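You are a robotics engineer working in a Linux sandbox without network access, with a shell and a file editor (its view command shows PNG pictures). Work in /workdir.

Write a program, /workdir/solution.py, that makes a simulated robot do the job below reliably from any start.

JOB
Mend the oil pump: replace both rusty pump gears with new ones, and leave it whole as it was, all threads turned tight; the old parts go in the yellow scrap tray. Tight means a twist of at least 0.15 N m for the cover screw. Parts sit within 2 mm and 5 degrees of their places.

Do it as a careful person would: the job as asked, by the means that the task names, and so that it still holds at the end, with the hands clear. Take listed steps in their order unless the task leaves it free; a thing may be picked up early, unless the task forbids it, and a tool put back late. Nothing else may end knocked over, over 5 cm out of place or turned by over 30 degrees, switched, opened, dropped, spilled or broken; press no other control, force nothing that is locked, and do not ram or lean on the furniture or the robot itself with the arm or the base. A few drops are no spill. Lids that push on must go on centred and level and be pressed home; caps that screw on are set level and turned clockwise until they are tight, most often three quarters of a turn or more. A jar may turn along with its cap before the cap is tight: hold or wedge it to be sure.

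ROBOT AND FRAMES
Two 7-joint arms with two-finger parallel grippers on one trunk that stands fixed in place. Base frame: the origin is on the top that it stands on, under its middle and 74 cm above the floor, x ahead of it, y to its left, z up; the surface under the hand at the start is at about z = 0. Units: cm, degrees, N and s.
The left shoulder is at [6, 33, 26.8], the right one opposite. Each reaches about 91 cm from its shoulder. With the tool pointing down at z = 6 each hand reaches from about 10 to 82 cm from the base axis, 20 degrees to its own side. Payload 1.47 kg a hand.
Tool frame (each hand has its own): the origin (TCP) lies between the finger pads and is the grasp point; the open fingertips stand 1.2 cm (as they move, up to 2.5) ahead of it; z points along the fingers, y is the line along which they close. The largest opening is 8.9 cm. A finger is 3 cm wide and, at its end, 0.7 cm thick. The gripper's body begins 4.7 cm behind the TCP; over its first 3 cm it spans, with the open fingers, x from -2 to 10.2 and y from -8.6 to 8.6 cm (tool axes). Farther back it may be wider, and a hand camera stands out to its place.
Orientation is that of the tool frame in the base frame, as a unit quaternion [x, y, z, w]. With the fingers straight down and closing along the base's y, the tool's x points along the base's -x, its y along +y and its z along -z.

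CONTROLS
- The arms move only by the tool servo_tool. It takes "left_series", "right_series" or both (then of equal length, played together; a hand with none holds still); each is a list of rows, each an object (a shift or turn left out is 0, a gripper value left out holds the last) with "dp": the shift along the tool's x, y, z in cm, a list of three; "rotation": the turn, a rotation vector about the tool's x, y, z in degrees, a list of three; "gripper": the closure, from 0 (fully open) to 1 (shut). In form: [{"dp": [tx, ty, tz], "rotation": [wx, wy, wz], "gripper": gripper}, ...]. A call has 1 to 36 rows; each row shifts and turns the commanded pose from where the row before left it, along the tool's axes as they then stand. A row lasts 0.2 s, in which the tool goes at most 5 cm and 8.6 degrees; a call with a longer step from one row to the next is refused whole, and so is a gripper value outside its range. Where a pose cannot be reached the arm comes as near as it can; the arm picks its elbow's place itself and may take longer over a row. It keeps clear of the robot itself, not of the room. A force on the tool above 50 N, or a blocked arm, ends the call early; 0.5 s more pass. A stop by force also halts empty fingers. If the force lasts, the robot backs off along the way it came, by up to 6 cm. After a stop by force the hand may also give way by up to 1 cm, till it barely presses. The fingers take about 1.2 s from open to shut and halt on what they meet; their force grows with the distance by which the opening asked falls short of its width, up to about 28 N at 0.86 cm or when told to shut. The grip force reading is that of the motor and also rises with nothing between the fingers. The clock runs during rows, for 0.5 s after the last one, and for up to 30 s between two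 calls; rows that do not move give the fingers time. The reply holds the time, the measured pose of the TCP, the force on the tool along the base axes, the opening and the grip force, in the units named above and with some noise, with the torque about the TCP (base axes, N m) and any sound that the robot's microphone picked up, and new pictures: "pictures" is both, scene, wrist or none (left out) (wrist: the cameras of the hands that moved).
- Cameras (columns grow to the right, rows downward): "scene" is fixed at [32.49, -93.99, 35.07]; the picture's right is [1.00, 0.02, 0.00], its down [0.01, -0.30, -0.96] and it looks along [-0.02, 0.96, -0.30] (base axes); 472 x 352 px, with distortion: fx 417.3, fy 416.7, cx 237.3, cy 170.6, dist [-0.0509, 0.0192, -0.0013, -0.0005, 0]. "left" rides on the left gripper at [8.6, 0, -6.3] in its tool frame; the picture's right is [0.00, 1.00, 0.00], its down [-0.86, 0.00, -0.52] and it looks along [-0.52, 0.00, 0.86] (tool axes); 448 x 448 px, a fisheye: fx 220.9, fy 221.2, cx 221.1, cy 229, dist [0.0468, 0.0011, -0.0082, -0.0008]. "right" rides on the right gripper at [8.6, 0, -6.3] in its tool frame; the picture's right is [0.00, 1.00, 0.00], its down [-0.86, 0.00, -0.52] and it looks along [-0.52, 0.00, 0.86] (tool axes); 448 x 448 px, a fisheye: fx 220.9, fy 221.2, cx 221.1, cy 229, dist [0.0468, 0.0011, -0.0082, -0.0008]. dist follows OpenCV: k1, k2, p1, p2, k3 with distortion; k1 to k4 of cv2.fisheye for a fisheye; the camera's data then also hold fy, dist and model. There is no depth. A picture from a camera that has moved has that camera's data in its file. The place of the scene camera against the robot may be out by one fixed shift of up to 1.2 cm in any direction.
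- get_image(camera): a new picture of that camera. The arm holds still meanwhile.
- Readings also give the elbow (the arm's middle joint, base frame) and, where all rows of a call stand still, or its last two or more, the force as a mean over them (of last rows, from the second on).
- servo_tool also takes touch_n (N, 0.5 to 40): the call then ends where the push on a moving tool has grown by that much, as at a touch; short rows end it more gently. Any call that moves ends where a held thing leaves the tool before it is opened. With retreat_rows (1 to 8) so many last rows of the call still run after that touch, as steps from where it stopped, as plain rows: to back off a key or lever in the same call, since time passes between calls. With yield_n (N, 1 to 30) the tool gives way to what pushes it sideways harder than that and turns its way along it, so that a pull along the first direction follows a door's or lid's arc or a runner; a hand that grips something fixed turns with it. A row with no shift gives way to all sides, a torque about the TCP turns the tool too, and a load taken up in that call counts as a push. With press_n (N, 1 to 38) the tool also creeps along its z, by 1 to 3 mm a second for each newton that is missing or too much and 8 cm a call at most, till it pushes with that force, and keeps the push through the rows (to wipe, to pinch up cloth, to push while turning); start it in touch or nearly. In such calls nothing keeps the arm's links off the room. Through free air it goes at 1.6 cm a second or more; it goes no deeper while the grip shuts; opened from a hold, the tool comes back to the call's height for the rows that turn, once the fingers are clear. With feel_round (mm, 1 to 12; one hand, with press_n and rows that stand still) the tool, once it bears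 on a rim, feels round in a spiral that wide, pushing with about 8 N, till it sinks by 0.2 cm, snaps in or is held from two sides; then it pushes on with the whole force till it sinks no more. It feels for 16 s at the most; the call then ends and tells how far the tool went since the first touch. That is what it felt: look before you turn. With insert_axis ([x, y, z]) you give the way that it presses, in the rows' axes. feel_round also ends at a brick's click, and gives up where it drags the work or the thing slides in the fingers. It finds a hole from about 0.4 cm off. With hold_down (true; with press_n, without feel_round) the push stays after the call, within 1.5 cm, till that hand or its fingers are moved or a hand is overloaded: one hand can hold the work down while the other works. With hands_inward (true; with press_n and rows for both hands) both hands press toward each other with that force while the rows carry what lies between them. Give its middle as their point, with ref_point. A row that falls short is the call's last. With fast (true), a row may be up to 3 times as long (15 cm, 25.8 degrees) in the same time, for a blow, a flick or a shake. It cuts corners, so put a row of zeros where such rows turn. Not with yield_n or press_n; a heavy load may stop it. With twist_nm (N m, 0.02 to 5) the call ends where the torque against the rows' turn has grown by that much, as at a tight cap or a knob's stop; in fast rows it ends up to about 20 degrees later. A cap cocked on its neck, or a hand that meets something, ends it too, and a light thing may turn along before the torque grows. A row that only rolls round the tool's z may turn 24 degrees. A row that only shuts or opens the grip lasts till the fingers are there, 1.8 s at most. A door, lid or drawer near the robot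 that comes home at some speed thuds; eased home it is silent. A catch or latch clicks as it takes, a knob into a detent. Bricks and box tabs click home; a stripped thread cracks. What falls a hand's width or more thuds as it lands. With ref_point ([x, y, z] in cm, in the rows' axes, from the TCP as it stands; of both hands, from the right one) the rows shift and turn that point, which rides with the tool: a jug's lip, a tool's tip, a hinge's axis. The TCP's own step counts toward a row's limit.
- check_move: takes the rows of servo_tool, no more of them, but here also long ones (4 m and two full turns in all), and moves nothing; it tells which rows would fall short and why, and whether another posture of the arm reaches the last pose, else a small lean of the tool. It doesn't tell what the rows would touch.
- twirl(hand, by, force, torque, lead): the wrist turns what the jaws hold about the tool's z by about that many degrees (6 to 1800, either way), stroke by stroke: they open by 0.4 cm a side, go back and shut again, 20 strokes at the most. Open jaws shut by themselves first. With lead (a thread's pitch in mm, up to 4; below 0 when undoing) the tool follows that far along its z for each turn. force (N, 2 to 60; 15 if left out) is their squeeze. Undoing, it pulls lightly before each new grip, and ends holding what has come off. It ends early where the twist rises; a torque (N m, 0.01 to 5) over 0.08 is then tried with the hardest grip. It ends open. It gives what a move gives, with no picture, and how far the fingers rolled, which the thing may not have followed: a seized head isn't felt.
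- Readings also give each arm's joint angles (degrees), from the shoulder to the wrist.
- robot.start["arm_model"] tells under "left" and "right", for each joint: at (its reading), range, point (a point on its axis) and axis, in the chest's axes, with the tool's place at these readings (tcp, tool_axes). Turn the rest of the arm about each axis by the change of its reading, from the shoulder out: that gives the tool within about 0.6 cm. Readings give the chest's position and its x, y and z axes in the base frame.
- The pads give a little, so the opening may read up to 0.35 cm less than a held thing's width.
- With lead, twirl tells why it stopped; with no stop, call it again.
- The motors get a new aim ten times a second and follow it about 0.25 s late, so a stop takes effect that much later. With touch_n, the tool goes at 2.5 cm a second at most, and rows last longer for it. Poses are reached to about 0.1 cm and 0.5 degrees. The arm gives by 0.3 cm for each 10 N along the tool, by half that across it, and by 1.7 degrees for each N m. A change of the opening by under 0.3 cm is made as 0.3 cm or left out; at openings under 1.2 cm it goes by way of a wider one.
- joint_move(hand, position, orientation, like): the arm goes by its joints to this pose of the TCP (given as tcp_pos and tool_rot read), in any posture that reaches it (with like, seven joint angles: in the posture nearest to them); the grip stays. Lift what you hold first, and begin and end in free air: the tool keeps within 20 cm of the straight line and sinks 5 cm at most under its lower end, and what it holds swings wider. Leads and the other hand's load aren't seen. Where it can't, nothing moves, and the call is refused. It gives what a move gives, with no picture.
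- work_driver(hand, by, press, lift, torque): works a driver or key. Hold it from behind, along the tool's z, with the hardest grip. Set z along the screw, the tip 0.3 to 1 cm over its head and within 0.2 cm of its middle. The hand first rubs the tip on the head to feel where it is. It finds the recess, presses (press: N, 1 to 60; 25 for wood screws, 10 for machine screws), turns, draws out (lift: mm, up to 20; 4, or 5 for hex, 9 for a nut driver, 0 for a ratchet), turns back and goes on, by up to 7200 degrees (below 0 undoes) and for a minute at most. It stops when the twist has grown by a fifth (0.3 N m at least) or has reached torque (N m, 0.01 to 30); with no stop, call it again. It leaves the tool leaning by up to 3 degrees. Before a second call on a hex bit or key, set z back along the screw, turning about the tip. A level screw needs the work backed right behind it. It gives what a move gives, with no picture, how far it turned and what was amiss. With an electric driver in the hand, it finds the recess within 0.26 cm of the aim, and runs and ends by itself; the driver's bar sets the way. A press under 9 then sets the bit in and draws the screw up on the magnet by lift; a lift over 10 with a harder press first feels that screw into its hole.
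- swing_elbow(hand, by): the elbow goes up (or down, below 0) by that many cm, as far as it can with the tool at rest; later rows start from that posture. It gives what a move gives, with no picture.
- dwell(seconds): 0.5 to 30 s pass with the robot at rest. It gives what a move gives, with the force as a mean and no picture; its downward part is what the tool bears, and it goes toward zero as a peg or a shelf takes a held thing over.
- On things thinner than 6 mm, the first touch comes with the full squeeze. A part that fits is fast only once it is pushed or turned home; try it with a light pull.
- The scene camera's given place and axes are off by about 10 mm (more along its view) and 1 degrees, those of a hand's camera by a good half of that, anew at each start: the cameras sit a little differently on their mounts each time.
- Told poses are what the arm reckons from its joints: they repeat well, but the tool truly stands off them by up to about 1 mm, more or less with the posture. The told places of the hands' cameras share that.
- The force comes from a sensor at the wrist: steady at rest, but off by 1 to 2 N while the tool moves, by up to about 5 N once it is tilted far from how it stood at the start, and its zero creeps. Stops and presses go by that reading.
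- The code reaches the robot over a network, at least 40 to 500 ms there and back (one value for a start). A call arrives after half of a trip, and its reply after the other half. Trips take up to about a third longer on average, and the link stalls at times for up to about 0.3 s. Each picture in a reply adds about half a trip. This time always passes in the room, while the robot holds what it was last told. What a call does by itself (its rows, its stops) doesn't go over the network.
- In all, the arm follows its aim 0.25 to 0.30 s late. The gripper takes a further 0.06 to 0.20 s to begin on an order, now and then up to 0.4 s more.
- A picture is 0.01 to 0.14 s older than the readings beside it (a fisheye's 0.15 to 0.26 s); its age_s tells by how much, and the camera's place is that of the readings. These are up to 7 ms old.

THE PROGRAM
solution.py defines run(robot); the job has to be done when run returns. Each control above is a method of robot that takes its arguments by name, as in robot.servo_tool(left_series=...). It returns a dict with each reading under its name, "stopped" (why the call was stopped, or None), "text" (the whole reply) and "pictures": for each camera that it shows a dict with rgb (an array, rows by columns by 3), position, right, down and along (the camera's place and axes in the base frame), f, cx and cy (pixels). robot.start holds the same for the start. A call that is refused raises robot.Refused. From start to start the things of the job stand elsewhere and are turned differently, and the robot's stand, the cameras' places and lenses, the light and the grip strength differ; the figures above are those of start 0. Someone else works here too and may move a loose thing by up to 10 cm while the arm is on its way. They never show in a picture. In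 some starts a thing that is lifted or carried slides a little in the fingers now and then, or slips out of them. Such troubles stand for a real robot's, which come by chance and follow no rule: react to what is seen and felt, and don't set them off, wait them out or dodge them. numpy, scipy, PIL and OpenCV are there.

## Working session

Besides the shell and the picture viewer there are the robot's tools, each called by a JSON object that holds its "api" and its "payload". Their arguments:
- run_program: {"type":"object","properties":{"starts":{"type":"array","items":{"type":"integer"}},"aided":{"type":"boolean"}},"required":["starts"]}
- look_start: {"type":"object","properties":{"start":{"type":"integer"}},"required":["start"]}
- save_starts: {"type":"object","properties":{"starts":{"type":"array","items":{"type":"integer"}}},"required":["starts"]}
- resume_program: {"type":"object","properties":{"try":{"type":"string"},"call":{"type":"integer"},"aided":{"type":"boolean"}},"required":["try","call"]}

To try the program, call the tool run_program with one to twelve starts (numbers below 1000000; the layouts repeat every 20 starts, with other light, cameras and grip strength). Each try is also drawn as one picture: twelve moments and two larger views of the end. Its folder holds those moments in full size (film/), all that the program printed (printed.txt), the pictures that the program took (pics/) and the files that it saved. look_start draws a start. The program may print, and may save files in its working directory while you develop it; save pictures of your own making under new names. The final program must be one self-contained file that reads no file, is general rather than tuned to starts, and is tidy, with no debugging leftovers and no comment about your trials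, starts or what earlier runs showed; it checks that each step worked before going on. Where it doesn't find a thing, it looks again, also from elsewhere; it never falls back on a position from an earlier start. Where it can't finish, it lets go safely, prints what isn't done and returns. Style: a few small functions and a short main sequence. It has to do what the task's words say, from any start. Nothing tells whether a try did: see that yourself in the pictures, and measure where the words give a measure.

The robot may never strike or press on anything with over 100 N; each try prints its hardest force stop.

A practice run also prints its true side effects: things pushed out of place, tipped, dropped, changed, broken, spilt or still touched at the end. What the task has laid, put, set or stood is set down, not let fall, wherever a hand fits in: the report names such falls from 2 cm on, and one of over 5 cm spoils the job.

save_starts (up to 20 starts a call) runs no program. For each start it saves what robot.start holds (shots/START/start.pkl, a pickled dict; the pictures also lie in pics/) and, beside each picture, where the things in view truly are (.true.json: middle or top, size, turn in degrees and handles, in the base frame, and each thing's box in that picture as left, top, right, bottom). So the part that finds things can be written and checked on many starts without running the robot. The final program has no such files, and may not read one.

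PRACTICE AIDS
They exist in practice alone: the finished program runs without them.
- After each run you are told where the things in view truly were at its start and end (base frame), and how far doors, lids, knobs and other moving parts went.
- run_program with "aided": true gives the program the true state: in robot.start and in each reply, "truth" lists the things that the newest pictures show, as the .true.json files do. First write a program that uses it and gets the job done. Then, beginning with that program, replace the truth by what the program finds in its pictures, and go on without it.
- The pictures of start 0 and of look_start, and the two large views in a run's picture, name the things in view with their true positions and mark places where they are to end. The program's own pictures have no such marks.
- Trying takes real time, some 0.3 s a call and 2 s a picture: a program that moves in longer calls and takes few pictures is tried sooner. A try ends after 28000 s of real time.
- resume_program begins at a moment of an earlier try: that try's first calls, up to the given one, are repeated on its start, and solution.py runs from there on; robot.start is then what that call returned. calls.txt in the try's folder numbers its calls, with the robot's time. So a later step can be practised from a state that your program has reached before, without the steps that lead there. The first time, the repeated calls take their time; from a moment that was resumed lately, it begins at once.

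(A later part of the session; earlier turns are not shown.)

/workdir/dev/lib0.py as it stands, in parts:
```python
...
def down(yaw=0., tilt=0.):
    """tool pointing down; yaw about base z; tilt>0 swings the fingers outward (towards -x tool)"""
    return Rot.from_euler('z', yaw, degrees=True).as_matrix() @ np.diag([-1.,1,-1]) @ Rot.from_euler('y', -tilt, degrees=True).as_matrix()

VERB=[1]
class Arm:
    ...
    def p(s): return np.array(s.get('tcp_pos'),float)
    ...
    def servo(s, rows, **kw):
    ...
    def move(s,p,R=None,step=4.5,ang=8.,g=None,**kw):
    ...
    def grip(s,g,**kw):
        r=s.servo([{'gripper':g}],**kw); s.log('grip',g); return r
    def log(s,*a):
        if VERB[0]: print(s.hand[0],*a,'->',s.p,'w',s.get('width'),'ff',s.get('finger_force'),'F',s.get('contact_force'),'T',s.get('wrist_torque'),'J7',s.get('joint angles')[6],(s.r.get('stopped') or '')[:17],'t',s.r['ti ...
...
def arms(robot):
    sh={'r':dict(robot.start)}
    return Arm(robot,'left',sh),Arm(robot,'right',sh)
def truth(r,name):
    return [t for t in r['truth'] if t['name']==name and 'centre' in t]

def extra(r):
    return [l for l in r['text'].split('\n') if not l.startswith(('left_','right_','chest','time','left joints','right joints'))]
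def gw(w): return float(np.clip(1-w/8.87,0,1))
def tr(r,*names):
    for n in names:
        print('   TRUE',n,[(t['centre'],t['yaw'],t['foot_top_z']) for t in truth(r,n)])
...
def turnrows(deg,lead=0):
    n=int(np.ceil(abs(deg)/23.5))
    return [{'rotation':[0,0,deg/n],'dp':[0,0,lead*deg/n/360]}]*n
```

View /workdir/v/a.png

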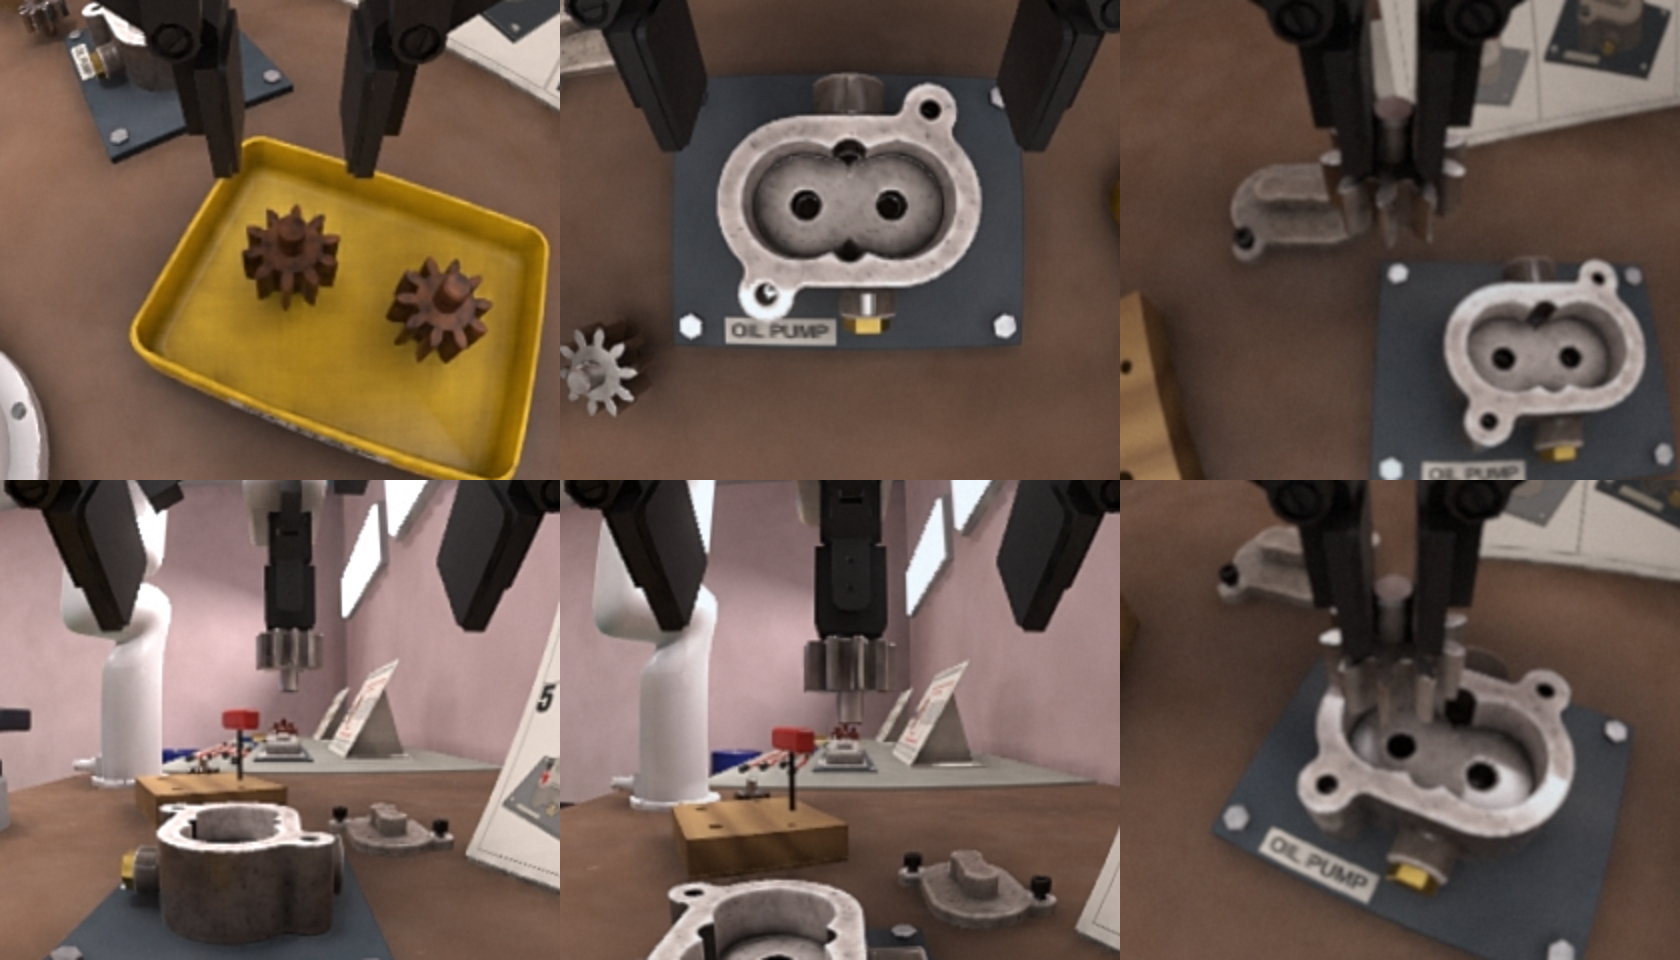

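```bash
cd /workdir
cat > dev/e6.py <<'EOF'
def run(robot):
    L,R=arms(robot)
    c=np.array([27.25,-10.25])
    for d in [(0,0),(.15,0),(-.15,0),(0,.15),(.3,0),(0,.3),(0,-.3),(0,0)]:
        VERB[0]=0
        L.move([*(c+d),10.2],down(24),step=2)
        VERB[0]=1
        r=L.move([*(c+d),7.3],step=.2,touch_n=6); 
        r=robot.get_image(camera='left'); print(d,[(t['centre'],t['yaw'],t['foot_top_z']) for t in truth(r,'new pump gear') if t['centre'][1]<0])
        VERB[0]=0
        if d==(0,0) and L.r['time']>240: break
        L.move([*(c+d),10.2],down(24),step=1)
    VERB[0]=1
    L.grip(gw(2.4))
    r=L.move([*c,13],pictures='wrist'); tr(r,'new pump gear')
    L.move([19.2,23.3,13],down(60),g=gw(3))
    L.move([19.2,23.3,6.35],step=1,pictures='wrist',touch_n=4)
    L.grip(1)
    r=L.move([19.2,23.3,13],step=1,pictures='wrist'); tr(r,'new pump gear')
    r=L.move([27.25,-13.75,12.5],down(61),pictures='wrist'); tr(r,'new pump gear')
EOF
cat dev/lib0.py dev/e6.py > solution.py
```

```text
(no output)
```

{"api": "resume_program", "payload": {"try": "006_start0", "call": 74, "aided": true}}

```text
start 0: the program ran to its end; ended at 291 s after 38 calls; force stops 0; side effects: op gear0 is still touched; picture: runs/007_start0/film.png
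truly, at the start (base frame, cm): new pump gear middle [19.2, 23.3, 2.6], turned 179.0 degrees; new pump gear middle [19.8, -0.7, 2.6], turned 132.0 degrees; pump cover middle [27.2, -12.0, 6.1], turned -90.0 degrees; cover screw middle [23.7, -8.9, 5.4], turned -90.0 degrees; cover screw middle [30.7, -15.1, 5.4], turned -90.0 degrees; yellow scrap tray top [28.1, -35.9, 0.4], turned -52.0 degrees; leaflet middle [58.1, -21.6, 13.3], turned -71.0 degrees; red hex key middle [24.7, 15.6, 5.7], turned -63.0 degrees; yellow scrap tray middle [28.1, -35.9, 1.5], turned -52.0 degrees; gear board middle [21.0, 13.7, 1.6], turned -63.0 degrees
truly, at the end (base frame, cm): new pump gear middle [27.3, -13.6, 8.9], turned -173.0 degrees; new pump gear middle [27.2, -10.2, 3.7], turned 126.0 degrees; pump cover middle [38.1, 2.0, 1.3], turned -90.0 degrees; cover screw middle [34.5, 5.0, 1.1], turned 104.0 degrees; cover screw middle [41.6, -1.2, 1.1], turned 116.0 degrees; rusty pump gear middle [26.1, -33.1, 3.0], turned -91.0 degrees; rusty pump gear middle [30.2, -38.6, 3.0], turned -72.0 degrees; yellow scrap tray top [28.1, -35.9, 0.4], turned -52.0 degrees; yellow scrap tray middle [28.1, -35.9, 1.5], turned -52.0 degrees; leaflet middle [58.1, -21.6, 13.3], turned -71.0 degrees; red hex key middle [24.7, 15.6, 5.7], turned -72.0 degrees; gear board middle [21.0, 13.7, 1.6], turned -63.0 degrees
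27.38 -10.24   9.62] w 1.16 ff 28.4 F [-1.4, 0.0, -1.3] T [-0.04, 0.04, -0.03] J7 -85.5 stopped in row 7  t 231.4
(0.15, 0) [([27.3, -10.3, 5.8], 126.0, [3.1, 8.4])]
l move [ 27.1  -10.25   7.3 ] -> [ 27.19 -10.16   7.59] w 1.16 ff 27.8 F [0.0, 2.4, 2.9] T [0.04, 0.05, -0.03] J7 -84.0  t 238.6
(-0.15, 0) [([27.2, -10.2, 3.7], 126.0, [1.1, 6.3])]
l move [ 27.25 -10.1    7.3 ] -> [ 27.27 -10.09   7.59] w 1.16 ff 28.1 F [-0.8, 0.6, 2.1] T [0.08, -0.01, 0.0] J7 -83.8  t 246.3
(0, 0.15) [([27.2, -10.2, 3.7], 126.0, [1.1, 6.3])]
l move [ 27.55 -10.25   7.3 ] -> [ 27.57 -10.22   9.72] w 1.16 ff 27.8 F [-0.1, 0.3, -1.8] T [-0.04, -0.02, -0.01] J7 -85.4 stopped in row 6  t 252.2
(0.3, 0) [([27.6, -10.3, 5.9], 127.0, [3.1, 8.6])]
l move [27.25 -9.95  7.3 ] -> [27.24 -9.97  9.63] w 1.16 ff 27.7 F [0.1, -2.0, -1.0] T [-0.11, -0.03, -0.01] J7 -85.4 stopped in row 6  t 257.4
(0, 0.3) [([27.3, -10.0, 5.8], 127.0, [3.0, 8.5])]
l move [ 27.25 -10.55   7.3 ] -> [ 27.26 -10.51   9.1 ] w 1.16 ff 28.2 F [-0.6, -0.1, -2.0] T [-0.04, 0.03, -0.02] J7 -84.4 stopped in row 9  t 263.4
(0, -0.3) [([27.3, -10.6, 5.2], 126.0, [2.5, 7.9])]
l move [ 27.25 -10.25   7.3 ] -> [ 27.25 -10.22   8.9 ] w 1.16 ff 28.0 F [-0.1, 0.2, -1.8] T [-0.04, 0.0, -0.01] J7 -84.4 stopped in row 10 t 269.7
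(0, 0) [([27.2, -10.2, 5.1], 126.0, [2.4, 7.7])]
l grip 0.7294250281848929 -> [ 27.23 -10.24   8.92] w 2.43 ff 0.1 F [0.0, 0.2, 0.0] T [-0.04, 0.0, -0.01] J7 -84.5  t 272.0
l move [ 27.25 -10.25  13.  ] -> [ 27.25 -10.17  12.93] w 2.43 ff 0.1 F [-0.2, -0.3, -0.4] T [0.05, -0.02, -0.01] J7 -86.9  t 273.1
   TRUE new pump gear [([19.2, 23.3, 2.6], 179.0, [0.0, 5.2]), ([27.2, -10.1, 3.7], 126.0, [1.1, 6.3])]
l move [19.2 23.3 13. ] -> [19.11 23.33 12.91] w 3.04 ff 0.0 F [-0.1, 0.0, 0.0] T [-0.01, -0.01, -0.01] J7 -90.1  t 276.7
l move [19.2  23.3   6.35] -> [19.23 23.19  6.38] w 3.04 ff 0.0 F [0.0, 0.1, 0.0] T [-0.02, 0.0, -0.01] J7 -35.2  t 280.8
l grip 1 -> [19.23 23.2   6.37] w 1.2 ff 28.2 F [0.0, 0.2, 0.1] T [-0.01, -0.01, -0.01] J7 -35.2  t 283.0
l move [19.2 23.3 13. ] -> [19.19 23.35 12.83] w 1.2 ff 27.6 F [0.0, 0.1, -1.9] T [-0.01, 0.01, -0.01] J7 -32.3  t 286.2
   TRUE new pump gear [([19.2, 23.4, 9.1], 179.0, [6.5, 11.7]), ([27.2, -10.1, 3.7], 126.0, [1.1, 6.3])]
l move [ 27.25 -13.75  12.5 ] -> [ 27.23 -13.66  12.57] w 1.16 ff 28.0 F [-0.1, 0.0, -1.9] T [-0.01, -0.01, -0.02] J7 -62.8  t 290.6
   TRUE new pump gear [([27.3, -13.6, 8.9], -172.0, [6.2, 11.5]), ([27.2, -10.2, 3.7], 126.0, [1.1, 6.3])]
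```

```bash
cd /workdir; d=$(ls -d runs/* | tail -1); echo $d; cat $d/printed.txt | cut -c1-150 | head -14; tail -1 $d/calls.txt
```

```text
runs/007_start0
l move [ 27.25 -10.25   7.3 ] -> [ 27.25 -10.19   7.58] w 1.16 ff 28.2 F [-0.9, 2.0, 2.6] T [0.01, 0.01, -0.02] J7 -84.1  t 225.6
(0, 0) [([27.2, -10.2, 3.7], 126.0, [1.1, 6.3])]
l move [ 27.4  -10.25   7.3 ] -> [ 27.38 -10.24   9.62] w 1.16 ff 28.4 F [-1.4, 0.0, -1.3] T [-0.04, 0.04, -0.03] J7 -85.5 stopped in row 7  t 231.4
(0.15, 0) [([27.3, -10.3, 5.8], 126.0, [3.1, 8.4])]
l move [ 27.1  -10.25   7.3 ] -> [ 27.19 -10.16   7.59] w 1.16 ff 27.8 F [0.0, 2.4, 2.9] T [0.04, 0.05, -0.03] J7 -84.0  t 238.6
(-0.15, 0) [([27.2, -10.2, 3.7], 126.0, [1.1, 6.3])]
l move [ 27.25 -10.1    7.3 ] -> [ 27.27 -10.09   7.59] w 1.16 ff 28.1 F [-0.8, 0.6, 2.1] T [0.08, -0.01, 0.0] J7 -83.8  t 246.3
(0, 0.15) [([27.2, -10.2, 3.7], 126.0, [1.1, 6.3])]
l move [ 27.55 -10.25   7.3 ] -> [ 27.57 -10.22   9.72] w 1.16 ff 27.8 F [-0.1, 0.3, -1.8] T [-0.04, -0.02, -0.01] J7 -85.4 stopped in row 6  t 252.2
(0.3, 0) [([27.6, -10.3, 5.9], 127.0, [3.1, 8.6])]
l move [27.25 -9.95  7.3 ] -> [27.24 -9.97  9.63] w 1.16 ff 27.7 F [0.1, -2.0, -1.0] T [-0.11, -0.03, -0.01] J7 -85.4 stopped in row 6  t 257.4
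(0, 0.3) [([27.3, -10.0, 5.8], 127.0, [3.0, 8.5])]
l move [ 27.25 -10.55   7.3 ] -> [ 27.26 -10.51   9.1 ] w 1.16 ff 28.2 F [-0.6, -0.1, -2.0] T [-0.04, 0.03, -0.02] J7 -84.4 stopped in row 9  t 263.4
(0, -0.3) [([27.3, -10.6, 5.2], 126.0, [2.5, 7.9])]
112 290.6 s servo_tool
```

```bash
cd /workdir; cat > dev/e7.py <<'EOF'
def q(r,name,f=lambda t:1): print('   T',[(t['centre'],t['yaw'],t['foot_top_z']) for t in truth(r,name) if f(t)])
def run(robot):
    L,R=arms(robot)
    c=np.array([27.15,-13.8])
    for yaw in [70,61,53]:
        VERB[0]=0
        L.move([*c,10.2],down(yaw),step=2)
        VERB[0]=1
        r=L.move([*c,7.3],step=.2,touch_n=6,pictures='wrist'); q(r,'new pump gear')
        VERB[0]=0
        if yaw!=53: L.move([*c,10.2],step=1)
    L.grip(gw(2.4))
    r=L.move([*c,13],pictures='wrist'); q(r,'new pump gear')
    L.move([38.1,2,13],down(90),g=gw(3.4))
    L.move([38.1,2,3.5],step=1.5)
    L.grip(1)
    L.move([38.1,2,12],step=1.5)
    c=np.array([27.2,-12])
    for d in [(.3,0),(0,.3),(.15,0),(0,.15),(0,0)]:
        VERB[0]=0
        L.move([*(c+d),10.4],step=2)
        VERB[0]=1
        r=L.move([*(c+d),8],step=.2,touch_n=6,pictures='wrist'); q(r,'pump cover'); q(r,'cover screw')
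        VERB[0]=0
        if d!=(0,0): L.move([*(c+d),10.4],step=1)
    L.grip(gw(3.4))
    r=L.move([*c,12],pictures='wrist'); q(r,'pump cover'); q(r,'cover screw')
    VERB[0]=1
    xy=(30.7,-15.1)
    L.move([*xy,12],down(280-110),g=gw(2.1))
    L.move([*xy,12],down(280))
    L.move([*xy,8.85],step=.5,touch_n=3)
    for i in range(8):
        L.servo([{'gripper':1}])
        r=L.servo(turnrows(280,.125),twist_nm=.2,pictures='wrist'); L.log('stroke'); q(r,'cover screw',lambda t:t['centre'][0]>27); print(extra(r))
        if r['stopped']: break
        L.servo([{'gripper':gw(2.1)}]+turnrows(-280))
EOF
cat dev/lib0.py dev/e7.py > solution.py
```

```text
(no output)
```

{"api": "resume_program", "payload": {"try": "007_start0", "call": 112, "aided": true}}

```text
start 0: the program ran to its end; ended at 427 s after 57 calls; force stops 0; side effects: none; picture: runs/008_start0/film.png
truly, at the start (base frame, cm): new pump gear middle [19.2, 23.3, 2.6], turned 179.0 degrees; new pump gear middle [19.8, -0.7, 2.6], turned 132.0 degrees; pump cover middle [27.2, -12.0, 6.1], turned -90.0 degrees; cover screw middle [23.7, -8.9, 5.4], turned -90.0 degrees; cover screw middle [30.7, -15.1, 5.4], turned -90.0 degrees; yellow scrap tray top [28.1, -35.9, 0.4], turned -52.0 degrees; leaflet middle [58.1, -21.6, 13.3], turned -71.0 degrees; red hex key middle [24.7, 15.6, 5.7], turned -63.0 degrees; yellow scrap tray middle [28.1, -35.9, 1.5], turned -52.0 degrees; gear board middle [21.0, 13.7, 1.6], turned -63.0 degrees
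truly, at the end (base frame, cm): new pump gear middle [27.2, -13.7, 5.0], turned 177.0 degrees; new pump gear middle [27.2, -10.1, 3.7], turned 126.0 degrees; pump cover middle [35.6, -6.4, 2.0], turned -147.0 degrees; cover screw middle [36.2, -1.9, 1.5], turned 90.0 degrees; cover screw middle [24.0, -21.3, 0.6], turned 92.0 degrees; rusty pump gear middle [26.1, -33.1, 3.0], turned -91.0 degrees; rusty pump gear middle [30.2, -38.6, 3.0], turned -72.0 degrees; yellow scrap tray top [28.1, -35.9, 0.4], turned -52.0 degrees; yellow scrap tray middle [28.1, -35.9, 1.5], turned -52.0 degrees; leaflet middle [58.1, -21.6, 13.3], turned -71.0 degrees; gear board middle [21.0, 13.7, 1.6], turned -63.0 degrees
], -90.0, [6.9, 9.9])]
   T [([23.8, -9.1, 7.6], 104.0, [6.5, 8.8]), ([30.8, -15.2, 7.8], 116.0, [6.7, 9.0])]
l move [ 27.2  -11.85   8.  ] -> [ 27.16 -11.93  10.52] w 2.13 ff 27.4 F [0.0, 0.6, -1.0] T [-0.05, 0.01, -0.01] J7 -35.3 stopped in row 3  t 335.6
   T [([27.1, -11.9, 8.4], -90.0, [6.9, 9.9])]
   T [([23.6, -8.9, 7.6], 104.0, [6.5, 8.8]), ([30.7, -15.1, 7.8], 116.0, [6.7, 9.0])]
l move [ 27.2 -12.    8. ] -> [ 27.2  -11.95  10.52] w 2.13 ff 28.1 F [0.0, 0.3, -1.5] T [-0.04, 0.02, -0.01] J7 -35.2 stopped in row 4  t 339.9
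   T [([27.2, -11.9, 8.4], -90.0, [6.9, 9.9])]
   T [([23.7, -8.9, 7.6], 104.0, [6.5, 8.8]), ([30.7, -15.1, 7.8], 116.0, [6.7, 9.0])]
   T [([26.9, -11.1, 7.8], -89.0, [5.0, 10.5])]
   T [([23.5, -8.2, 6.1], 105.0, [4.8, 7.3]), ([30.6, -14.0, 8.1], 117.0, [6.9, 9.3])]
l move [ 30.7 -15.1  12. ] -> [ 30.72 -15.14  11.96] w 2.17 ff 0.1 F [0.1, 0.3, -0.1] T [-0.04, 0.03, 0.0] J7 36.1  t 346.4
l move [ 30.7 -15.1  12. ] -> [ 30.64 -15.21  11.96] w 2.17 ff 0.0 F [0.0, 0.4, 0.0] T [-0.06, 0.0, -0.01] J7 136.3  t 350.2
l move [ 30.7  -15.1    8.85] -> [ 30.72 -15.17  10.86] w 2.13 ff 0.1 F [0.3, 0.7, 1.1] T [-0.04, 0.04, -0.01] J7 135.1 stopped in row 5  t 352.1
l stroke -> [ 30.66 -15.19  10.64] w 1.16 ff 27.7 F [0.0, 0.3, 0.0] T [-0.04, 0.01, -0.01] J7 -122.0  t 357.1
   T [([36.2, -1.9, 1.5], 90.0, [0.3, 2.7]), ([29.0, -15.2, 7.8], -150.0, [6.5, 9.0])]
[]
l stroke -> [ 30.76 -15.15  10.54] w 0.0 ff 22.7 F [0.1, 0.4, 0.0] T [-0.09, 0.01, -0.02] J7 -122.0  t 366.5
   T [([36.2, -1.9, 1.5], 90.0, [0.3, 2.7])]
[]
l stroke -> [ 30.7  -15.21  10.4 ] w 0.0 ff 22.7 F [0.0, 0.2, 0.1] T [-0.04, 0.01, -0.01] J7 -122.0  t 376.0
   T [([36.2, -1.9, 1.5], 90.0, [0.3, 2.7])]
[]
l stroke -> [ 30.65 -15.24  10.35] w 0.0 ff 22.5 F [-0.1, 0.0, 0.0] T [-0.01, -0.01, 0.0] J7 -121.8  t 385.5
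   T [([36.2, -1.9, 1.5], 90.0, [0.3, 2.7])]
[]
l stroke -> [ 30.65 -15.2   10.24] w 0.0 ff 22.7 F [0.4, 0.4, -1.0] T [-0.06, 0.06, -0.01] J7 -121.7  t 394.9
   T [([36.2, -1.9, 1.5], 90.0, [0.3, 2.7])]
[]
l stroke -> [ 30.68 -15.17  10.09] w 0.0 ff 22.7 F [0.7, 0.6, -0.6] T [-0.1, 0.09, -0.01] J7 -121.5  t 404.1
   T [([36.2, -1.9, 1.5], 90.0, [0.3, 2.7])]
[]
l stroke -> [ 30.66 -15.21  10.05] w 0.0 ff 23.1 F [0.5, 0.2, 0.0] T [-0.04, 0.07, 0.0] J7 -121.9  t 413.2
   T [([36.2, -1.9, 1.5], 90.0, [0.3, 2.7])]
[]
l stroke -> [ 30.64 -15.21   9.89] w 0.0 ff 23.2 F [0.1, 0.1, -0.2] T [-0.01, 0.02, -0.01] J7 -121.8  t 422.7
   T [([36.2, -1.9, 1.5], 90.0, [0.3, 2.7])]
[]
```

```bash
cd /workdir; d=$(ls -d runs/* | tail -1); echo $d; cat $d/printed.txt | cut -c1-150 | head -28; tail -1 $d/calls.txt
```

```text
runs/008_start0
l move [ 27.15 -13.8    7.3 ] -> [ 27.12 -13.84   9.45] w 1.16 ff 28.2 F [0.0, 0.1, -1.8] T [-0.02, 0.02, -0.01] J7 -57.1 stopped in row 7  t 294.7
   T [([27.1, -13.7, 5.8], -163.0, [2.9, 8.6]), ([27.2, -10.2, 3.7], 126.0, [1.1, 6.3])]
l move [ 27.15 -13.8    7.3 ] -> [ 27.12 -13.86   9.05] w 1.16 ff 28.2 F [0.0, -0.1, -1.8] T [0.01, 0.01, -0.01] J7 -65.3 stopped in row 9  t 301.0
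   T [([27.2, -13.7, 5.4], -172.0, [2.4, 8.4]), ([27.2, -10.2, 3.7], 122.0, [1.1, 6.3])]
l move [ 27.15 -13.8    7.3 ] -> [ 27.1  -13.86   8.83] w 1.16 ff 28.1 F [-0.4, 0.1, -1.7] T [-0.05, 0.02, 0.0] J7 -72.5 stopped in row 10 t 306.9
   T [([27.2, -13.7, 5.2], 180.0, [2.2, 8.1]), ([27.2, -10.2, 3.7], 127.0, [1.1, 6.3])]
   T [([27.2, -13.9, 5.1], -180.0, [2.0, 8.2]), ([27.2, -10.2, 3.7], 127.0, [1.1, 6.3])]
l move [ 27.5 -12.    8. ] -> [ 27.44 -12.11  10.53] w 2.13 ff 28.1 F [-0.1, 0.3, -1.2] T [-0.01, -0.01, -0.02] J7 -36.1 stopped in row 3  t 323.0
   T [([27.4, -12.1, 8.4], -90.0, [6.9, 9.9])]
   T [([23.9, -9.1, 7.6], 104.0, [6.5, 8.8]), ([31.0, -15.2, 7.8], 116.0, [6.7, 9.0])]
l move [ 27.2 -11.7   8. ] -> [ 27.17 -11.78  10.54] w 2.13 ff 27.7 F [-0.1, 0.4, -0.9] T [-0.01, 0.02, -0.01] J7 -35.5 stopped in row 3  t 327.1
   T [([27.1, -11.8, 8.4], -90.0, [6.9, 9.9])]
   T [([23.6, -8.7, 7.6], 104.0, [6.5, 8.7]), ([30.7, -14.9, 7.8], 116.0, [6.7, 9.0])]
l move [ 27.35 -12.     8.  ] -> [ 27.33 -12.14  10.54] w 2.13 ff 27.8 F [0.0, 0.3, -1.5] T [-0.05, 0.03, -0.01] J7 -35.6 stopped in row 3  t 331.3
   T [([27.3, -12.1, 8.4], -90.0, [6.9, 9.9])]
   T [([23.8, -9.1, 7.6], 104.0, [6.5, 8.8]), ([30.8, -15.2, 7.8], 116.0, [6.7, 9.0])]
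l move [ 27.2  -11.85   8.  ] -> [ 27.16 -11.93  10.52] w 2.13 ff 27.4 F [0.0, 0.6, -1.0] T [-0.05, 0.01, -0.01] J7 -35.3 stopped in row 3  t 335.6
   T [([27.1, -11.9, 8.4], -90.0, [6.9, 9.9])]
   T [([23.6, -8.9, 7.6], 104.0, [6.5, 8.8]), ([30.7, -15.1, 7.8], 116.0, [6.7, 9.0])]
l move [ 27.2 -12.    8. ] -> [ 27.2  -11.95  10.52] w 2.13 ff 28.1 F [0.0, 0.3, -1.5] T [-0.04, 0.02, -0.01] J7 -35.2 stopped in row 4  t 339.9
   T [([27.2, -11.9, 8.4], -90.0, [6.9, 9.9])]
   T [([23.7, -8.9, 7.6], 104.0, [6.5, 8.8]), ([30.7, -15.1, 7.8], 116.0, [6.7, 9.0])]
   T [([26.9, -11.1, 7.8], -89.0, [5.0, 10.5])]
   T [([23.5, -8.2, 6.1], 105.0, [4.8, 7.3]), ([30.6, -14.0, 8.1], 117.0, [6.9, 9.3])]
l move [ 30.7 -15.1  12. ] -> [ 30.72 -15.14  11.96] w 2.17 ff 0.1 F [0.1, 0.3, -0.1] T [-0.04, 0.03, 0.0] J7 36.1  t 346.4
l move [ 30.7 -15.1  12. ] -> [ 30.64 -15.21  11.96] w 2.17 ff 0.0 F [0.0, 0.4, 0.0] T [-0.06, 0.0, -0.01] J7 136.3  t 350.2
l move [ 30.7  -15.1    8.85] -> [ 30.72 -15.17  10.86] w 2.13 ff 0.1 F [0.3, 0.7, 1.1] T [-0.04, 0.04, -0.01] J7 135.1 stopped in row 5  t 352.1
l stroke -> [ 30.66 -15.19  10.64] w 1.16 ff 27.7 F [0.0, 0.3, 0.0] T [-0.04, 0.01, -0.01] J7 -122.0  t 357.1
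169 427.1 s servo_tool
```

```bash
cd /workdir; python3 - <<'EOF'
s=open('dev/e7.py').read()
s=s.replace("""    c=np.array([27.15,-13.8])
    for yaw in [70,61,53]:""","""    L.move([27,-13,15]);L.move([27,-25,15]); L.move([27,-25,7.5])
    r=L.move([27,-25,5.8],step=.2,touch_n=3,pictures='wrist'); q(r,'new pump gear')
    r=L.grip(gw(1.7),pictures='wrist'); q(r,'new pump gear')
    r=L.move([27,-25,5.8],step=.1,touch_n=3,pictures='wrist'); q(r,'new pump gear')
    r=L.grip(1,pictures='wrist'); q(r,'new pump gear')
    r=L.move([27,-25,12.5],pictures='wrist'); q(r,'new pump gear')
    r=L.move([27.15,-13.8,12.5],pictures='wrist'); q(r,'new pump gear')
    g=[t for t in truth(r,'new pump gear') if t['centre'][2]>5][0]
    y0=61-((g['yaw']+72+18)%36-18); print('y0',y0)
    c=np.array([27.15,-13.8])+np.array([27.2,-13.75])-g['centre'][:2]
    for yaw in [y0+17,y0+9,y0]:""").replace("if yaw!=53","if yaw!=y0").replace("L.move([*c,7.3]","L.move([*c,7.0]")
s=s.replace("    L.grip(gw(2.4))\n","    if L.p[2]>7.7: return\n    L.grip(gw(2.4))\n").replace("    L.grip(gw(3.4))\n","    if L.p[2]>8.6: return\n    L.grip(gw(3.4))\n")
s=s.replace("L.move([*(c+d),10.4],step=2)","L.move([*(c+d),10.6],step=2)")
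open('dev/e7.py','w').write(s)
EOF
cat dev/lib0.py dev/e7.py > solution.py
```

```text
(no output)
```

{"api": "resume_program", "payload": {"try": "007_start0", "call": 112, "aided": true}}

```text
start 0: the program ran to its end; ended at 364 s after 37 calls; force stops 0; side effects: op cover is still touched; picture: runs/009_start0/film.png
truly, at the start (base frame, cm): new pump gear middle [19.2, 23.3, 2.6], turned 179.0 degrees; new pump gear middle [19.8, -0.7, 2.6], turned 132.0 degrees; pump cover middle [27.2, -12.0, 6.1], turned -90.0 degrees; cover screw middle [23.7, -8.9, 5.4], turned -90.0 degrees; cover screw middle [30.7, -15.1, 5.4], turned -90.0 degrees; yellow scrap tray top [28.1, -35.9, 0.4], turned -52.0 degrees; leaflet middle [58.1, -21.6, 13.3], turned -71.0 degrees; red hex key middle [24.7, 15.6, 5.7], turned -63.0 degrees; yellow scrap tray middle [28.1, -35.9, 1.5], turned -52.0 degrees; gear board middle [21.0, 13.7, 1.6], turned -63.0 degrees
truly, at the end (base frame, cm): new pump gear middle [27.2, -13.8, 3.7], turned 180.0 degrees; new pump gear middle [27.2, -10.3, 3.8], turned 125.0 degrees; pump cover middle [27.2, -12.0, 7.2], turned -90.0 degrees; cover screw middle [23.7, -9.0, 6.0], turned 107.0 degrees; cover screw middle [30.8, -15.2, 7.2], turned 117.0 degrees; rusty pump gear middle [26.1, -33.1, 3.0], turned -91.0 degrees; rusty pump gear middle [30.2, -38.6, 3.0], turned -72.0 degrees; yellow scrap tray top [28.1, -35.9, 0.4], turned -52.0 degrees; yellow scrap tray middle [28.1, -35.9, 1.5], turned -52.0 degrees; leaflet middle [58.1, -21.6, 13.3], turned -71.0 degrees; red hex key middle [24.7, 15.6, 5.7], turned -72.0 degrees; gear board middle [21.0, 13.7, 1.6], turned -63.0 degrees
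4.7
   T [([27.0, -24.9, 8.8], -171.0, [6.2, 11.5]), ([27.2, -10.2, 3.7], 126.0, [1.1, 6.3])]
l move [ 27.15 -13.8   12.5 ] -> [ 27.21 -13.87  12.49] w 1.16 ff 28.2 F [-0.1, 0.0, -1.7] T [-0.01, 0.0, -0.01] J7 -62.2  t 307.3
   T [([27.3, -13.8, 8.9], -171.0, [6.2, 11.6]), ([27.2, -10.2, 3.7], 126.0, [1.1, 6.3])]
y0 52.0
l move [ 27.05 -13.75   7.  ] -> [ 27.07 -13.93   9.39] w 1.16 ff 27.3 F [0.0, 0.1, -1.7] T [-0.03, 0.0, -0.01] J7 -56.9 stopped in row 8  t 311.4
   T [([27.1, -13.7, 5.8], -163.0, [3.0, 8.6]), ([27.2, -10.2, 3.7], 126.0, [1.1, 6.3])]
l move [ 27.05 -13.75   7.  ] -> [ 27.17 -13.83   9.17] w 1.16 ff 28.0 F [0.1, -0.1, -1.8] T [-0.04, 0.01, -0.01] J7 -64.1 stopped in row 8  t 316.8
   T [([27.2, -13.7, 5.6], -171.0, [2.8, 8.4]), ([27.2, -10.2, 3.7], 124.0, [1.1, 6.3])]
l move [ 27.05 -13.75   7.  ] -> [ 27.16 -13.89   7.29] w 1.16 ff 27.4 F [0.2, 1.6, 3.1] T [-0.03, 0.09, -0.02] J7 -73.7  t 324.0
   T [([27.2, -13.8, 3.7], 180.0, [1.1, 6.3]), ([27.2, -10.2, 3.7], 126.0, [1.1, 6.3])]
   T [([27.2, -13.8, 3.7], 180.0, [1.1, 6.3]), ([27.2, -10.2, 3.7], 126.0, [1.1, 6.3])]
l move [ 27.5 -12.    8. ] -> [ 27.5  -12.14   9.58] w 2.13 ff 27.7 F [-1.5, 0.8, -1.0] T [-0.06, 0.09, -0.03] J7 -35.4 stopped in row 8  t 342.0
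   T [([27.4, -12.0, 7.4], -89.0, [6.1, 8.7])]
   T [([23.9, -9.1, 6.8], 104.0, [5.7, 7.9]), ([30.9, -15.2, 6.7], 116.0, [5.6, 7.8])]
l move [ 27.2 -11.7   8. ] -> [ 27.2  -11.8    9.47] w 2.07 ff 27.8 F [0.0, 0.4, -1.9] T [-0.06, 0.01, 0.0] J7 -34.7 stopped in row 8  t 347.2
   T [([27.2, -11.8, 7.2], -90.0, [5.5, 8.8])]
   T [([23.7, -8.9, 6.3], 103.0, [5.1, 7.4]), ([30.7, -15.1, 6.7], 115.0, [5.6, 7.9])]
l move [ 27.35 -12.     8.  ] -> [ 27.35 -12.06   9.9 ] w 2.07 ff 27.8 F [0.0, 0.3, -1.9] T [-0.04, 0.01, -0.01] J7 -34.5 stopped in row 6  t 352.1
   T [([27.3, -12.1, 7.6], -90.0, [6.0, 9.2])]
   T [([23.9, -9.2, 6.7], 103.0, [5.6, 7.9]), ([30.8, -15.3, 7.2], 115.0, [6.0, 8.4])]
l move [ 27.2  -11.85   8.  ] -> [ 27.26 -11.94   8.7 ] w 2.07 ff 27.8 F [0.1, 0.2, -1.6] T [-0.04, 0.02, 0.0] J7 -34.8 stopped in row 12 t 358.3
   T [([27.2, -12.0, 6.4], -90.0, [5.0, 7.9])]
   T [([23.7, -8.9, 5.9], 103.0, [4.8, 7.0]), ([30.7, -15.1, 5.9], 115.0, [4.8, 7.0])]
l move [ 27.2 -12.    8. ] -> [ 27.28 -11.82   9.9 ] w 2.07 ff 27.8 F [-0.2, 4.6, -1.3] T [0.15, 0.03, -0.1] J7 -34.0 stopped in row 6  t 363.4
   T [([27.2, -12.0, 7.2], -90.0, [5.1, 9.4])]
   T [([23.7, -9.0, 6.0], 107.0, [4.9, 7.2]), ([30.8, -15.2, 7.2], 117.0, [5.9, 8.4])]
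```

```bash
cd /workdir; d=$(ls -d runs/* | tail -1); echo $d; cat $d/printed.txt | cut -c1-150 | sed 's/, (\[27.2, -10.., 3.7\], 12..0, \[1.1, 6.3\])//' | head -40; tail -1 $d/calls.txt
```

```text
runs/009_start0
l move [ 27 -13  15] -> [ 26.99 -12.96  14.95] w 1.16 ff 27.8 F [0.1, 0.0, -1.9] T [-0.01, 0.02, -0.01] J7 -60.7  t 292.2
l move [ 27 -25  15] -> [ 27.03 -25.03  14.94] w 1.16 ff 28.2 F [0.5, -0.1, -1.8] T [0.0, 0.06, -0.01] J7 -60.4  t 293.8
l move [ 27.  -25.    7.5] -> [ 27.05 -25.03   7.64] w 1.16 ff 27.7 F [-0.1, 0.9, 2.1] T [-0.01, -0.03, 0.01] J7 -61.9  t 295.3
l move [ 27.  -25.    5.8] -> [ 27.   -24.98   7.65] w 1.16 ff 27.7 F [-0.2, 0.5, -0.9] T [-0.02, 0.01, 0.0] J7 -61.8 stopped in row 2  t 296.7
   T [([27.0, -25.0, 4.1], -172.0, [1.5, 6.7])]
l grip 0.8083427282976324 -> [ 27.05 -25.07   7.68] w 1.73 ff 0.1 F [0.1, -0.1, 1.8] T [-0.03, 0.01, -0.01] J7 -61.8  t 299.1
   T [([27.0, -25.0, 4.0], -171.0, [1.2, 6.9])]
l move [ 27.  -25.    5.8] -> [ 27.05 -25.08   7.67] w 1.73 ff 0.0 F [0.0, 0.2, 1.5] T [-0.03, -0.01, 0.0] J7 -61.7 stopped in row 3  t 301.0
   T [([27.0, -25.0, 4.0], -171.0, [1.2, 6.8])]
l grip 1 -> [ 26.96 -24.99   7.65] w 1.16 ff 28.0 F [0.4, 0.6, 0.3] T [0.01, -0.01, -0.01] J7 -61.5  t 302.9
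   T [([27.0, -25.0, 4.1], -171.0, [1.4, 6.8])]
l move [ 27.  -25.   12.5] -> [ 26.96 -24.96  12.4 ] w 1.16 ff 27.9 F [0.0, 0.1, -2.1] T [-0.02, -0.01, -0.01] J7 -60.0  t 304.7
   T [([27.0, -24.9, 8.8], -171.0, [6.2, 11.5])]
l move [ 27.15 -13.8   12.5 ] -> [ 27.21 -13.87  12.49] w 1.16 ff 28.2 F [-0.1, 0.0, -1.7] T [-0.01, 0.0, -0.01] J7 -62.2  t 307.3
   T [([27.3, -13.8, 8.9], -171.0, [6.2, 11.6])]
y0 52.0
l move [ 27.05 -13.75   7.  ] -> [ 27.07 -13.93   9.39] w 1.16 ff 27.3 F [0.0, 0.1, -1.7] T [-0.03, 0.0, -0.01] J7 -56.9 stopped in row 8  t 311.4
   T [([27.1, -13.7, 5.8], -163.0, [3.0, 8.6])]
l move [ 27.05 -13.75   7.  ] -> [ 27.17 -13.83   9.17] w 1.16 ff 28.0 F [0.1, -0.1, -1.8] T [-0.04, 0.01, -0.01] J7 -64.1 stopped in row 8  t 316.8
   T [([27.2, -13.7, 5.6], -171.0, [2.8, 8.4])]
l move [ 27.05 -13.75   7.  ] -> [ 27.16 -13.89   7.29] w 1.16 ff 27.4 F [0.2, 1.6, 3.1] T [-0.03, 0.09, -0.02] J7 -73.7  t 324.0
   T [([27.2, -13.8, 3.7], 180.0, [1.1, 6.3])]
   T [([27.2, -13.8, 3.7], 180.0, [1.1, 6.3])]
l move [ 27.5 -12.    8. ] -> [ 27.5  -12.14   9.58] w 2.13 ff 27.7 F [-1.5, 0.8, -1.0] T [-0.06, 0.09, -0.03] J7 -35.4 stopped in row 8  t 342.0
   T [([27.4, -12.0, 7.4], -89.0, [6.1, 8.7])]
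   T [([23.9, -9.1, 6.8], 104.0, [5.7, 7.9]), ([30.9, -15.2, 6.7], 116.0, [5.6, 7.8])]
l move [ 27.2 -11.7   8. ] -> [ 27.2  -11.8    9.47] w 2.07 ff 27.8 F [0.0, 0.4, -1.9] T [-0.06, 0.01, 0.0] J7 -34.7 stopped in row 8  t 347.2
   T [([27.2, -11.8, 7.2], -90.0, [5.5, 8.8])]
   T [([23.7, -8.9, 6.3], 103.0, [5.1, 7.4]), ([30.7, -15.1, 6.7], 115.0, [5.6, 7.9])]
l move [ 27.35 -12.     8.  ] -> [ 27.35 -12.06   9.9 ] w 2.07 ff 27.8 F [0.0, 0.3, -1.9] T [-0.04, 0.01, -0.01] J7 -34.5 stopped in row 6  t 352.1
   T [([27.3, -12.1, 7.6], -90.0, [6.0, 9.2])]
   T [([23.9, -9.2, 6.7], 103.0, [5.6, 7.9]), ([30.8, -15.3, 7.2], 115.0, [6.0, 8.4])]
l move [ 27.2  -11.85   8.  ] -> [ 27.26 -11.94   8.7 ] w 2.07 ff 27.8 F [0.1, 0.2, -1.6] T [-0.04, 0.02, 0.0] J7 -34.8 stopped in row 12 t 358.3
   T [([27.2, -12.0, 6.4], -90.0, [5.0, 7.9])]
   T [([23.7, -8.9, 5.9], 103.0, [4.8, 7.0]), ([30.7, -15.1, 5.9], 115.0, [4.8, 7.0])]
l move [ 27.2 -12.    8. ] -> [ 27.28 -11.82   9.9 ] w 2.07 ff 27.8 F [-0.2, 4.6, -1.3] T [0.15, 0.03, -0.1] J7 -34.0 stopped in row 6  t 363.4
   T [([27.2, -12.0, 7.2], -90.0, [5.1, 9.4])]
   T [([23.7, -9.0, 6.0], 107.0, [4.9, 7.2]), ([30.8, -15.2, 7.2], 117.0, [5.9, 8.4])]
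149 363.4 s servo_tool
```

```bash
cd /workdir; sed -n 124,134p runs/009_start0/calls.txt; cat > dev/e8.py <<'EOF'
def q(r,name,f=lambda t:1): print('   T',[(t['centre'],t['yaw'],t['foot_top_z']) for t in truth(r,name) if f(t)])
def run(robot):
    L,R=arms(robot)
    VERB[0]=0
    L.move([38.1,2,13],down(90),g=gw(2.9))
    for d in [(0,0,-1)]*4+[(0,0,-.2)]*3+[(.05,0,0)]*3+[(0,0,0)]*2+[(0,0,1)]*2+[(-.15,0,0)]:
        L.move(L.cp+d); print(d,(L.p-L.cp).round(2),Rot.from_matrix(L.R@L.cR.T).as_rotvec(degrees=True).round(2))
    VERB[0]=1
    L.move([38.1,2,3.8],step=1.5)
    L.move([38.1,2,2.9],step=.1,touch_n=2)
    r=L.grip(1,pictures='wrist'); q(r,'pump cover')
    r=L.move([38.1,2,12],step=1.5,pictures='wrist'); q(r,'pump cover')
    c=np.array([27.2,-12])
    for d in [(0,0),(-.15,0),(.15,0),(0,-.15),(0,.15),(.3,0),(0,.3)]:
        VERB[0]=0
        L.move([*(c+d),10.4],step=2)
        VERB[0]=1
        r=L.move([*(c+d),7.9],step=.12,touch_n=3,pictures='wrist'); q(r,'pump cover')
        VERB[0]=0
        if d!=(0,.3): L.move([*(c+d),10.4],step=1)
    VERB[0]=1
    r=L.servo([{}]*2,press_n=8,feel_round=4,pictures='wrist'); L.log('feel'); print(extra(r)); q(r,'pump cover'); q(r,'cover screw')
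    if L.p[2]>8.5: return
    L.grip(gw(3.4))
    r=L.move([*c,12],pictures='wrist'); q(r,'pump cover'); q(r,'cover screw')
    xy=(30.7,-15.1)
    L.move([*xy,12],down(280-110),g=gw(2.1))
    L.move([*xy,12],down(280))
    L.move([*xy,8.85],step=.5,touch_n=3)
    for i in range(8):
        L.servo([{'gripper':1}])
        r=L.servo(turnrows(280,.125),twist_nm=.2,pictures='wrist'); L.log('stroke'); q(r,'cover screw',lambda t:t['centre'][0]>27); print(extra(r))
        if r['stopped']: break
        L.servo([{'gripper':gw(2.1)}]+turnrows(-280))
EOF
cat dev/lib0.py dev/e8.py > solution.py
```

```text
124 312.8 s servo_tool
125 314.3 s servo_tool
126 316.8 s servo_tool
127 318.4 s servo_tool
128 319.8 s servo_tool
129 324.0 s servo_tool
130 326.2 s servo_tool
131 327.6 s servo_tool
132 329.8 s servo_tool
133 332.2 s servo_tool
134 333.8 s servo_tool
```

{"api": "resume_program", "payload": {"try": "009_start0", "call": 131, "aided": true}}

```text
start 0: the program ran to its end; ended at 417 s after 41 calls; force stops 0; side effects: op cover is still touched; picture: runs/010_start0/film.png
truly, at the start (base frame, cm): new pump gear middle [19.2, 23.3, 2.6], turned 179.0 degrees; new pump gear middle [19.8, -0.7, 2.6], turned 132.0 degrees; pump cover middle [27.2, -12.0, 6.1], turned -90.0 degrees; cover screw middle [23.7, -8.9, 5.4], turned -90.0 degrees; cover screw middle [30.7, -15.1, 5.4], turned -90.0 degrees; yellow scrap tray top [28.1, -35.9, 0.4], turned -52.0 degrees; leaflet middle [58.1, -21.6, 13.3], turned -71.0 degrees; red hex key middle [24.7, 15.6, 5.7], turned -63.0 degrees; yellow scrap tray middle [28.1, -35.9, 1.5], turned -52.0 degrees; gear board middle [21.0, 13.7, 1.6], turned -63.0 degrees
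truly, at the end (base frame, cm): pump cover middle [27.2, -11.9, 6.1], turned -90.0 degrees; cover screw middle [23.7, -8.9, 5.9], turned 105.0 degrees; cover screw middle [30.7, -15.1, 5.9], turned 118.0 degrees; rusty pump gear middle [26.1, -33.1, 3.0], turned -91.0 degrees; rusty pump gear middle [30.2, -38.6, 3.0], turned -72.0 degrees; yellow scrap tray top [28.1, -35.9, 0.4], turned -52.0 degrees; yellow scrap tray middle [28.1, -35.9, 1.5], turned -52.0 degrees; gear board middle [21.0, 13.7, 1.6], turned -63.0 degrees; leaflet middle [58.1, -21.6, 13.3], turned -71.0 degrees; red hex key middle [24.7, 15.6, 5.7], turned -72.0 degrees
 -0.08  0.32]
(0, 0, 0) [-0.03 -0.05 -0.01] [-0.24 -0.08  0.32]
(0, 0, 0) [-0.03 -0.05 -0.01] [-0.24 -0.08  0.32]
(0, 0, 1) [-0.08  0.11  0.02] [-0.24 -0.08  0.32]
(0, 0, 1) [-0.09  0.03  0.02] [-0.24 -0.08  0.32]
(-0.15, 0, 0) [-0.04  0.03  0.04] [-0.24 -0.08  0.32]
l move [38.1  2.   3.8] -> [38.03  2.01  3.82] w 2.93 ff 0.0 F [0.3, 0.7, 0.0] T [-0.09, 0.03, -0.01] J7 -61.2  t 350.0
l move [38.1  2.   2.9] -> [38.07  2.    3.3 ] w 2.93 ff 0.1 F [0.1, 0.4, 0.4] T [-0.04, 0.03, -0.01] J7 -61.8 stopped in row 7  t 352.3
l grip 1 -> [38.09  1.98  3.35] w 2.13 ff 27.8 F [0.6, 0.2, 1.4] T [-0.06, 0.0, -0.04] J7 -61.8  t 354.1
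   T [([38.1, 2.0, 1.3], -90.0, [0.0, 2.5])]
l move [38.1  2.  12. ] -> [37.96  2.08 12.03] w 2.13 ff 27.9 F [-0.1, 0.2, -2.0] T [-0.04, -0.02, -0.01] J7 -49.7  t 356.5
   T [([38.0, 2.1, 9.9], -90.0, [8.6, 11.2])]
l move [ 27.2 -12.    7.9] -> [ 27.2  -12.05   8.25] w 2.13 ff 28.4 F [0.2, 0.2, -1.5] T [-0.04, 0.03, -0.01] J7 -36.0 stopped in row 21 t 364.7
   T [([27.1, -12.0, 6.1], -90.0, [4.9, 7.4])]
l move [ 27.05 -12.     7.9 ] -> [ 27.06 -12.02   9.68] w 2.07 ff 28.0 F [0.3, 0.4, -1.8] T [-0.03, 0.03, -0.02] J7 -34.6 stopped in row 8  t 370.3
   T [([27.0, -12.1, 7.4], -90.0, [6.1, 8.8])]
l move [ 27.35 -12.     7.9 ] -> [ 27.31 -12.05   9.68] w 2.07 ff 27.8 F [0.1, 0.1, -1.9] T [-0.02, 0.01, -0.01] J7 -34.8 stopped in row 9  t 375.7
   T [([27.3, -12.1, 7.4], -90.0, [6.1, 8.7])]
l move [ 27.2  -12.15   7.9 ] -> [ 27.22 -12.15   9.7 ] w 2.07 ff 28.3 F [0.1, 0.4, -1.9] T [-0.07, 0.01, 0.0] J7 -34.5 stopped in row 9  t 380.9
   T [([27.2, -12.2, 7.4], -90.0, [6.1, 8.8])]
l move [ 27.2  -11.85   7.9 ] -> [ 27.16 -11.93   8.41] w 2.07 ff 27.8 F [0.0, 0.2, -1.6] T [-0.03, 0.0, 0.0] J7 -35.1 stopped in row 19 t 388.4
   T [([27.1, -12.0, 6.2], -90.0, [4.9, 7.5])]
l move [ 27.5 -12.    7.9] -> [ 27.43 -12.07  10.32] w 2.03 ff 27.6 F [0.0, 0.3, -2.0] T [-0.05, 0.01, -0.01] J7 -34.0 stopped in row 3  t 392.9
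   T [([27.4, -12.1, 7.5], -90.0, [6.2, 8.8])]
l move [ 27.2 -11.7   7.9] -> [ 27.19 -11.82  10.08] w 2.03 ff 27.8 F [0.6, -0.8, -2.4] T [-0.08, 0.0, 0.0] J7 -33.7 stopped in row 6  t 397.7
   T [([27.2, -11.9, 7.2], -90.0, [5.9, 8.6])]
l feel -> [ 27.2  -11.83   8.87] w 2.03 ff 27.5 F [0.4, -0.1, 8.4] T [0.26, 0.13, 0.05] J7 -32.7  t 416.1
['the left tool went since the first touch: [-0.08, 0.0, -0.06]']
   T [([27.2, -11.9, 6.1], -90.0, [4.8, 7.3])]
   T [([23.7, -8.9, 5.9], 105.0, [4.8, 7.0]), ([30.7, -15.1, 5.9], 118.0, [4.8, 7.0])]
```

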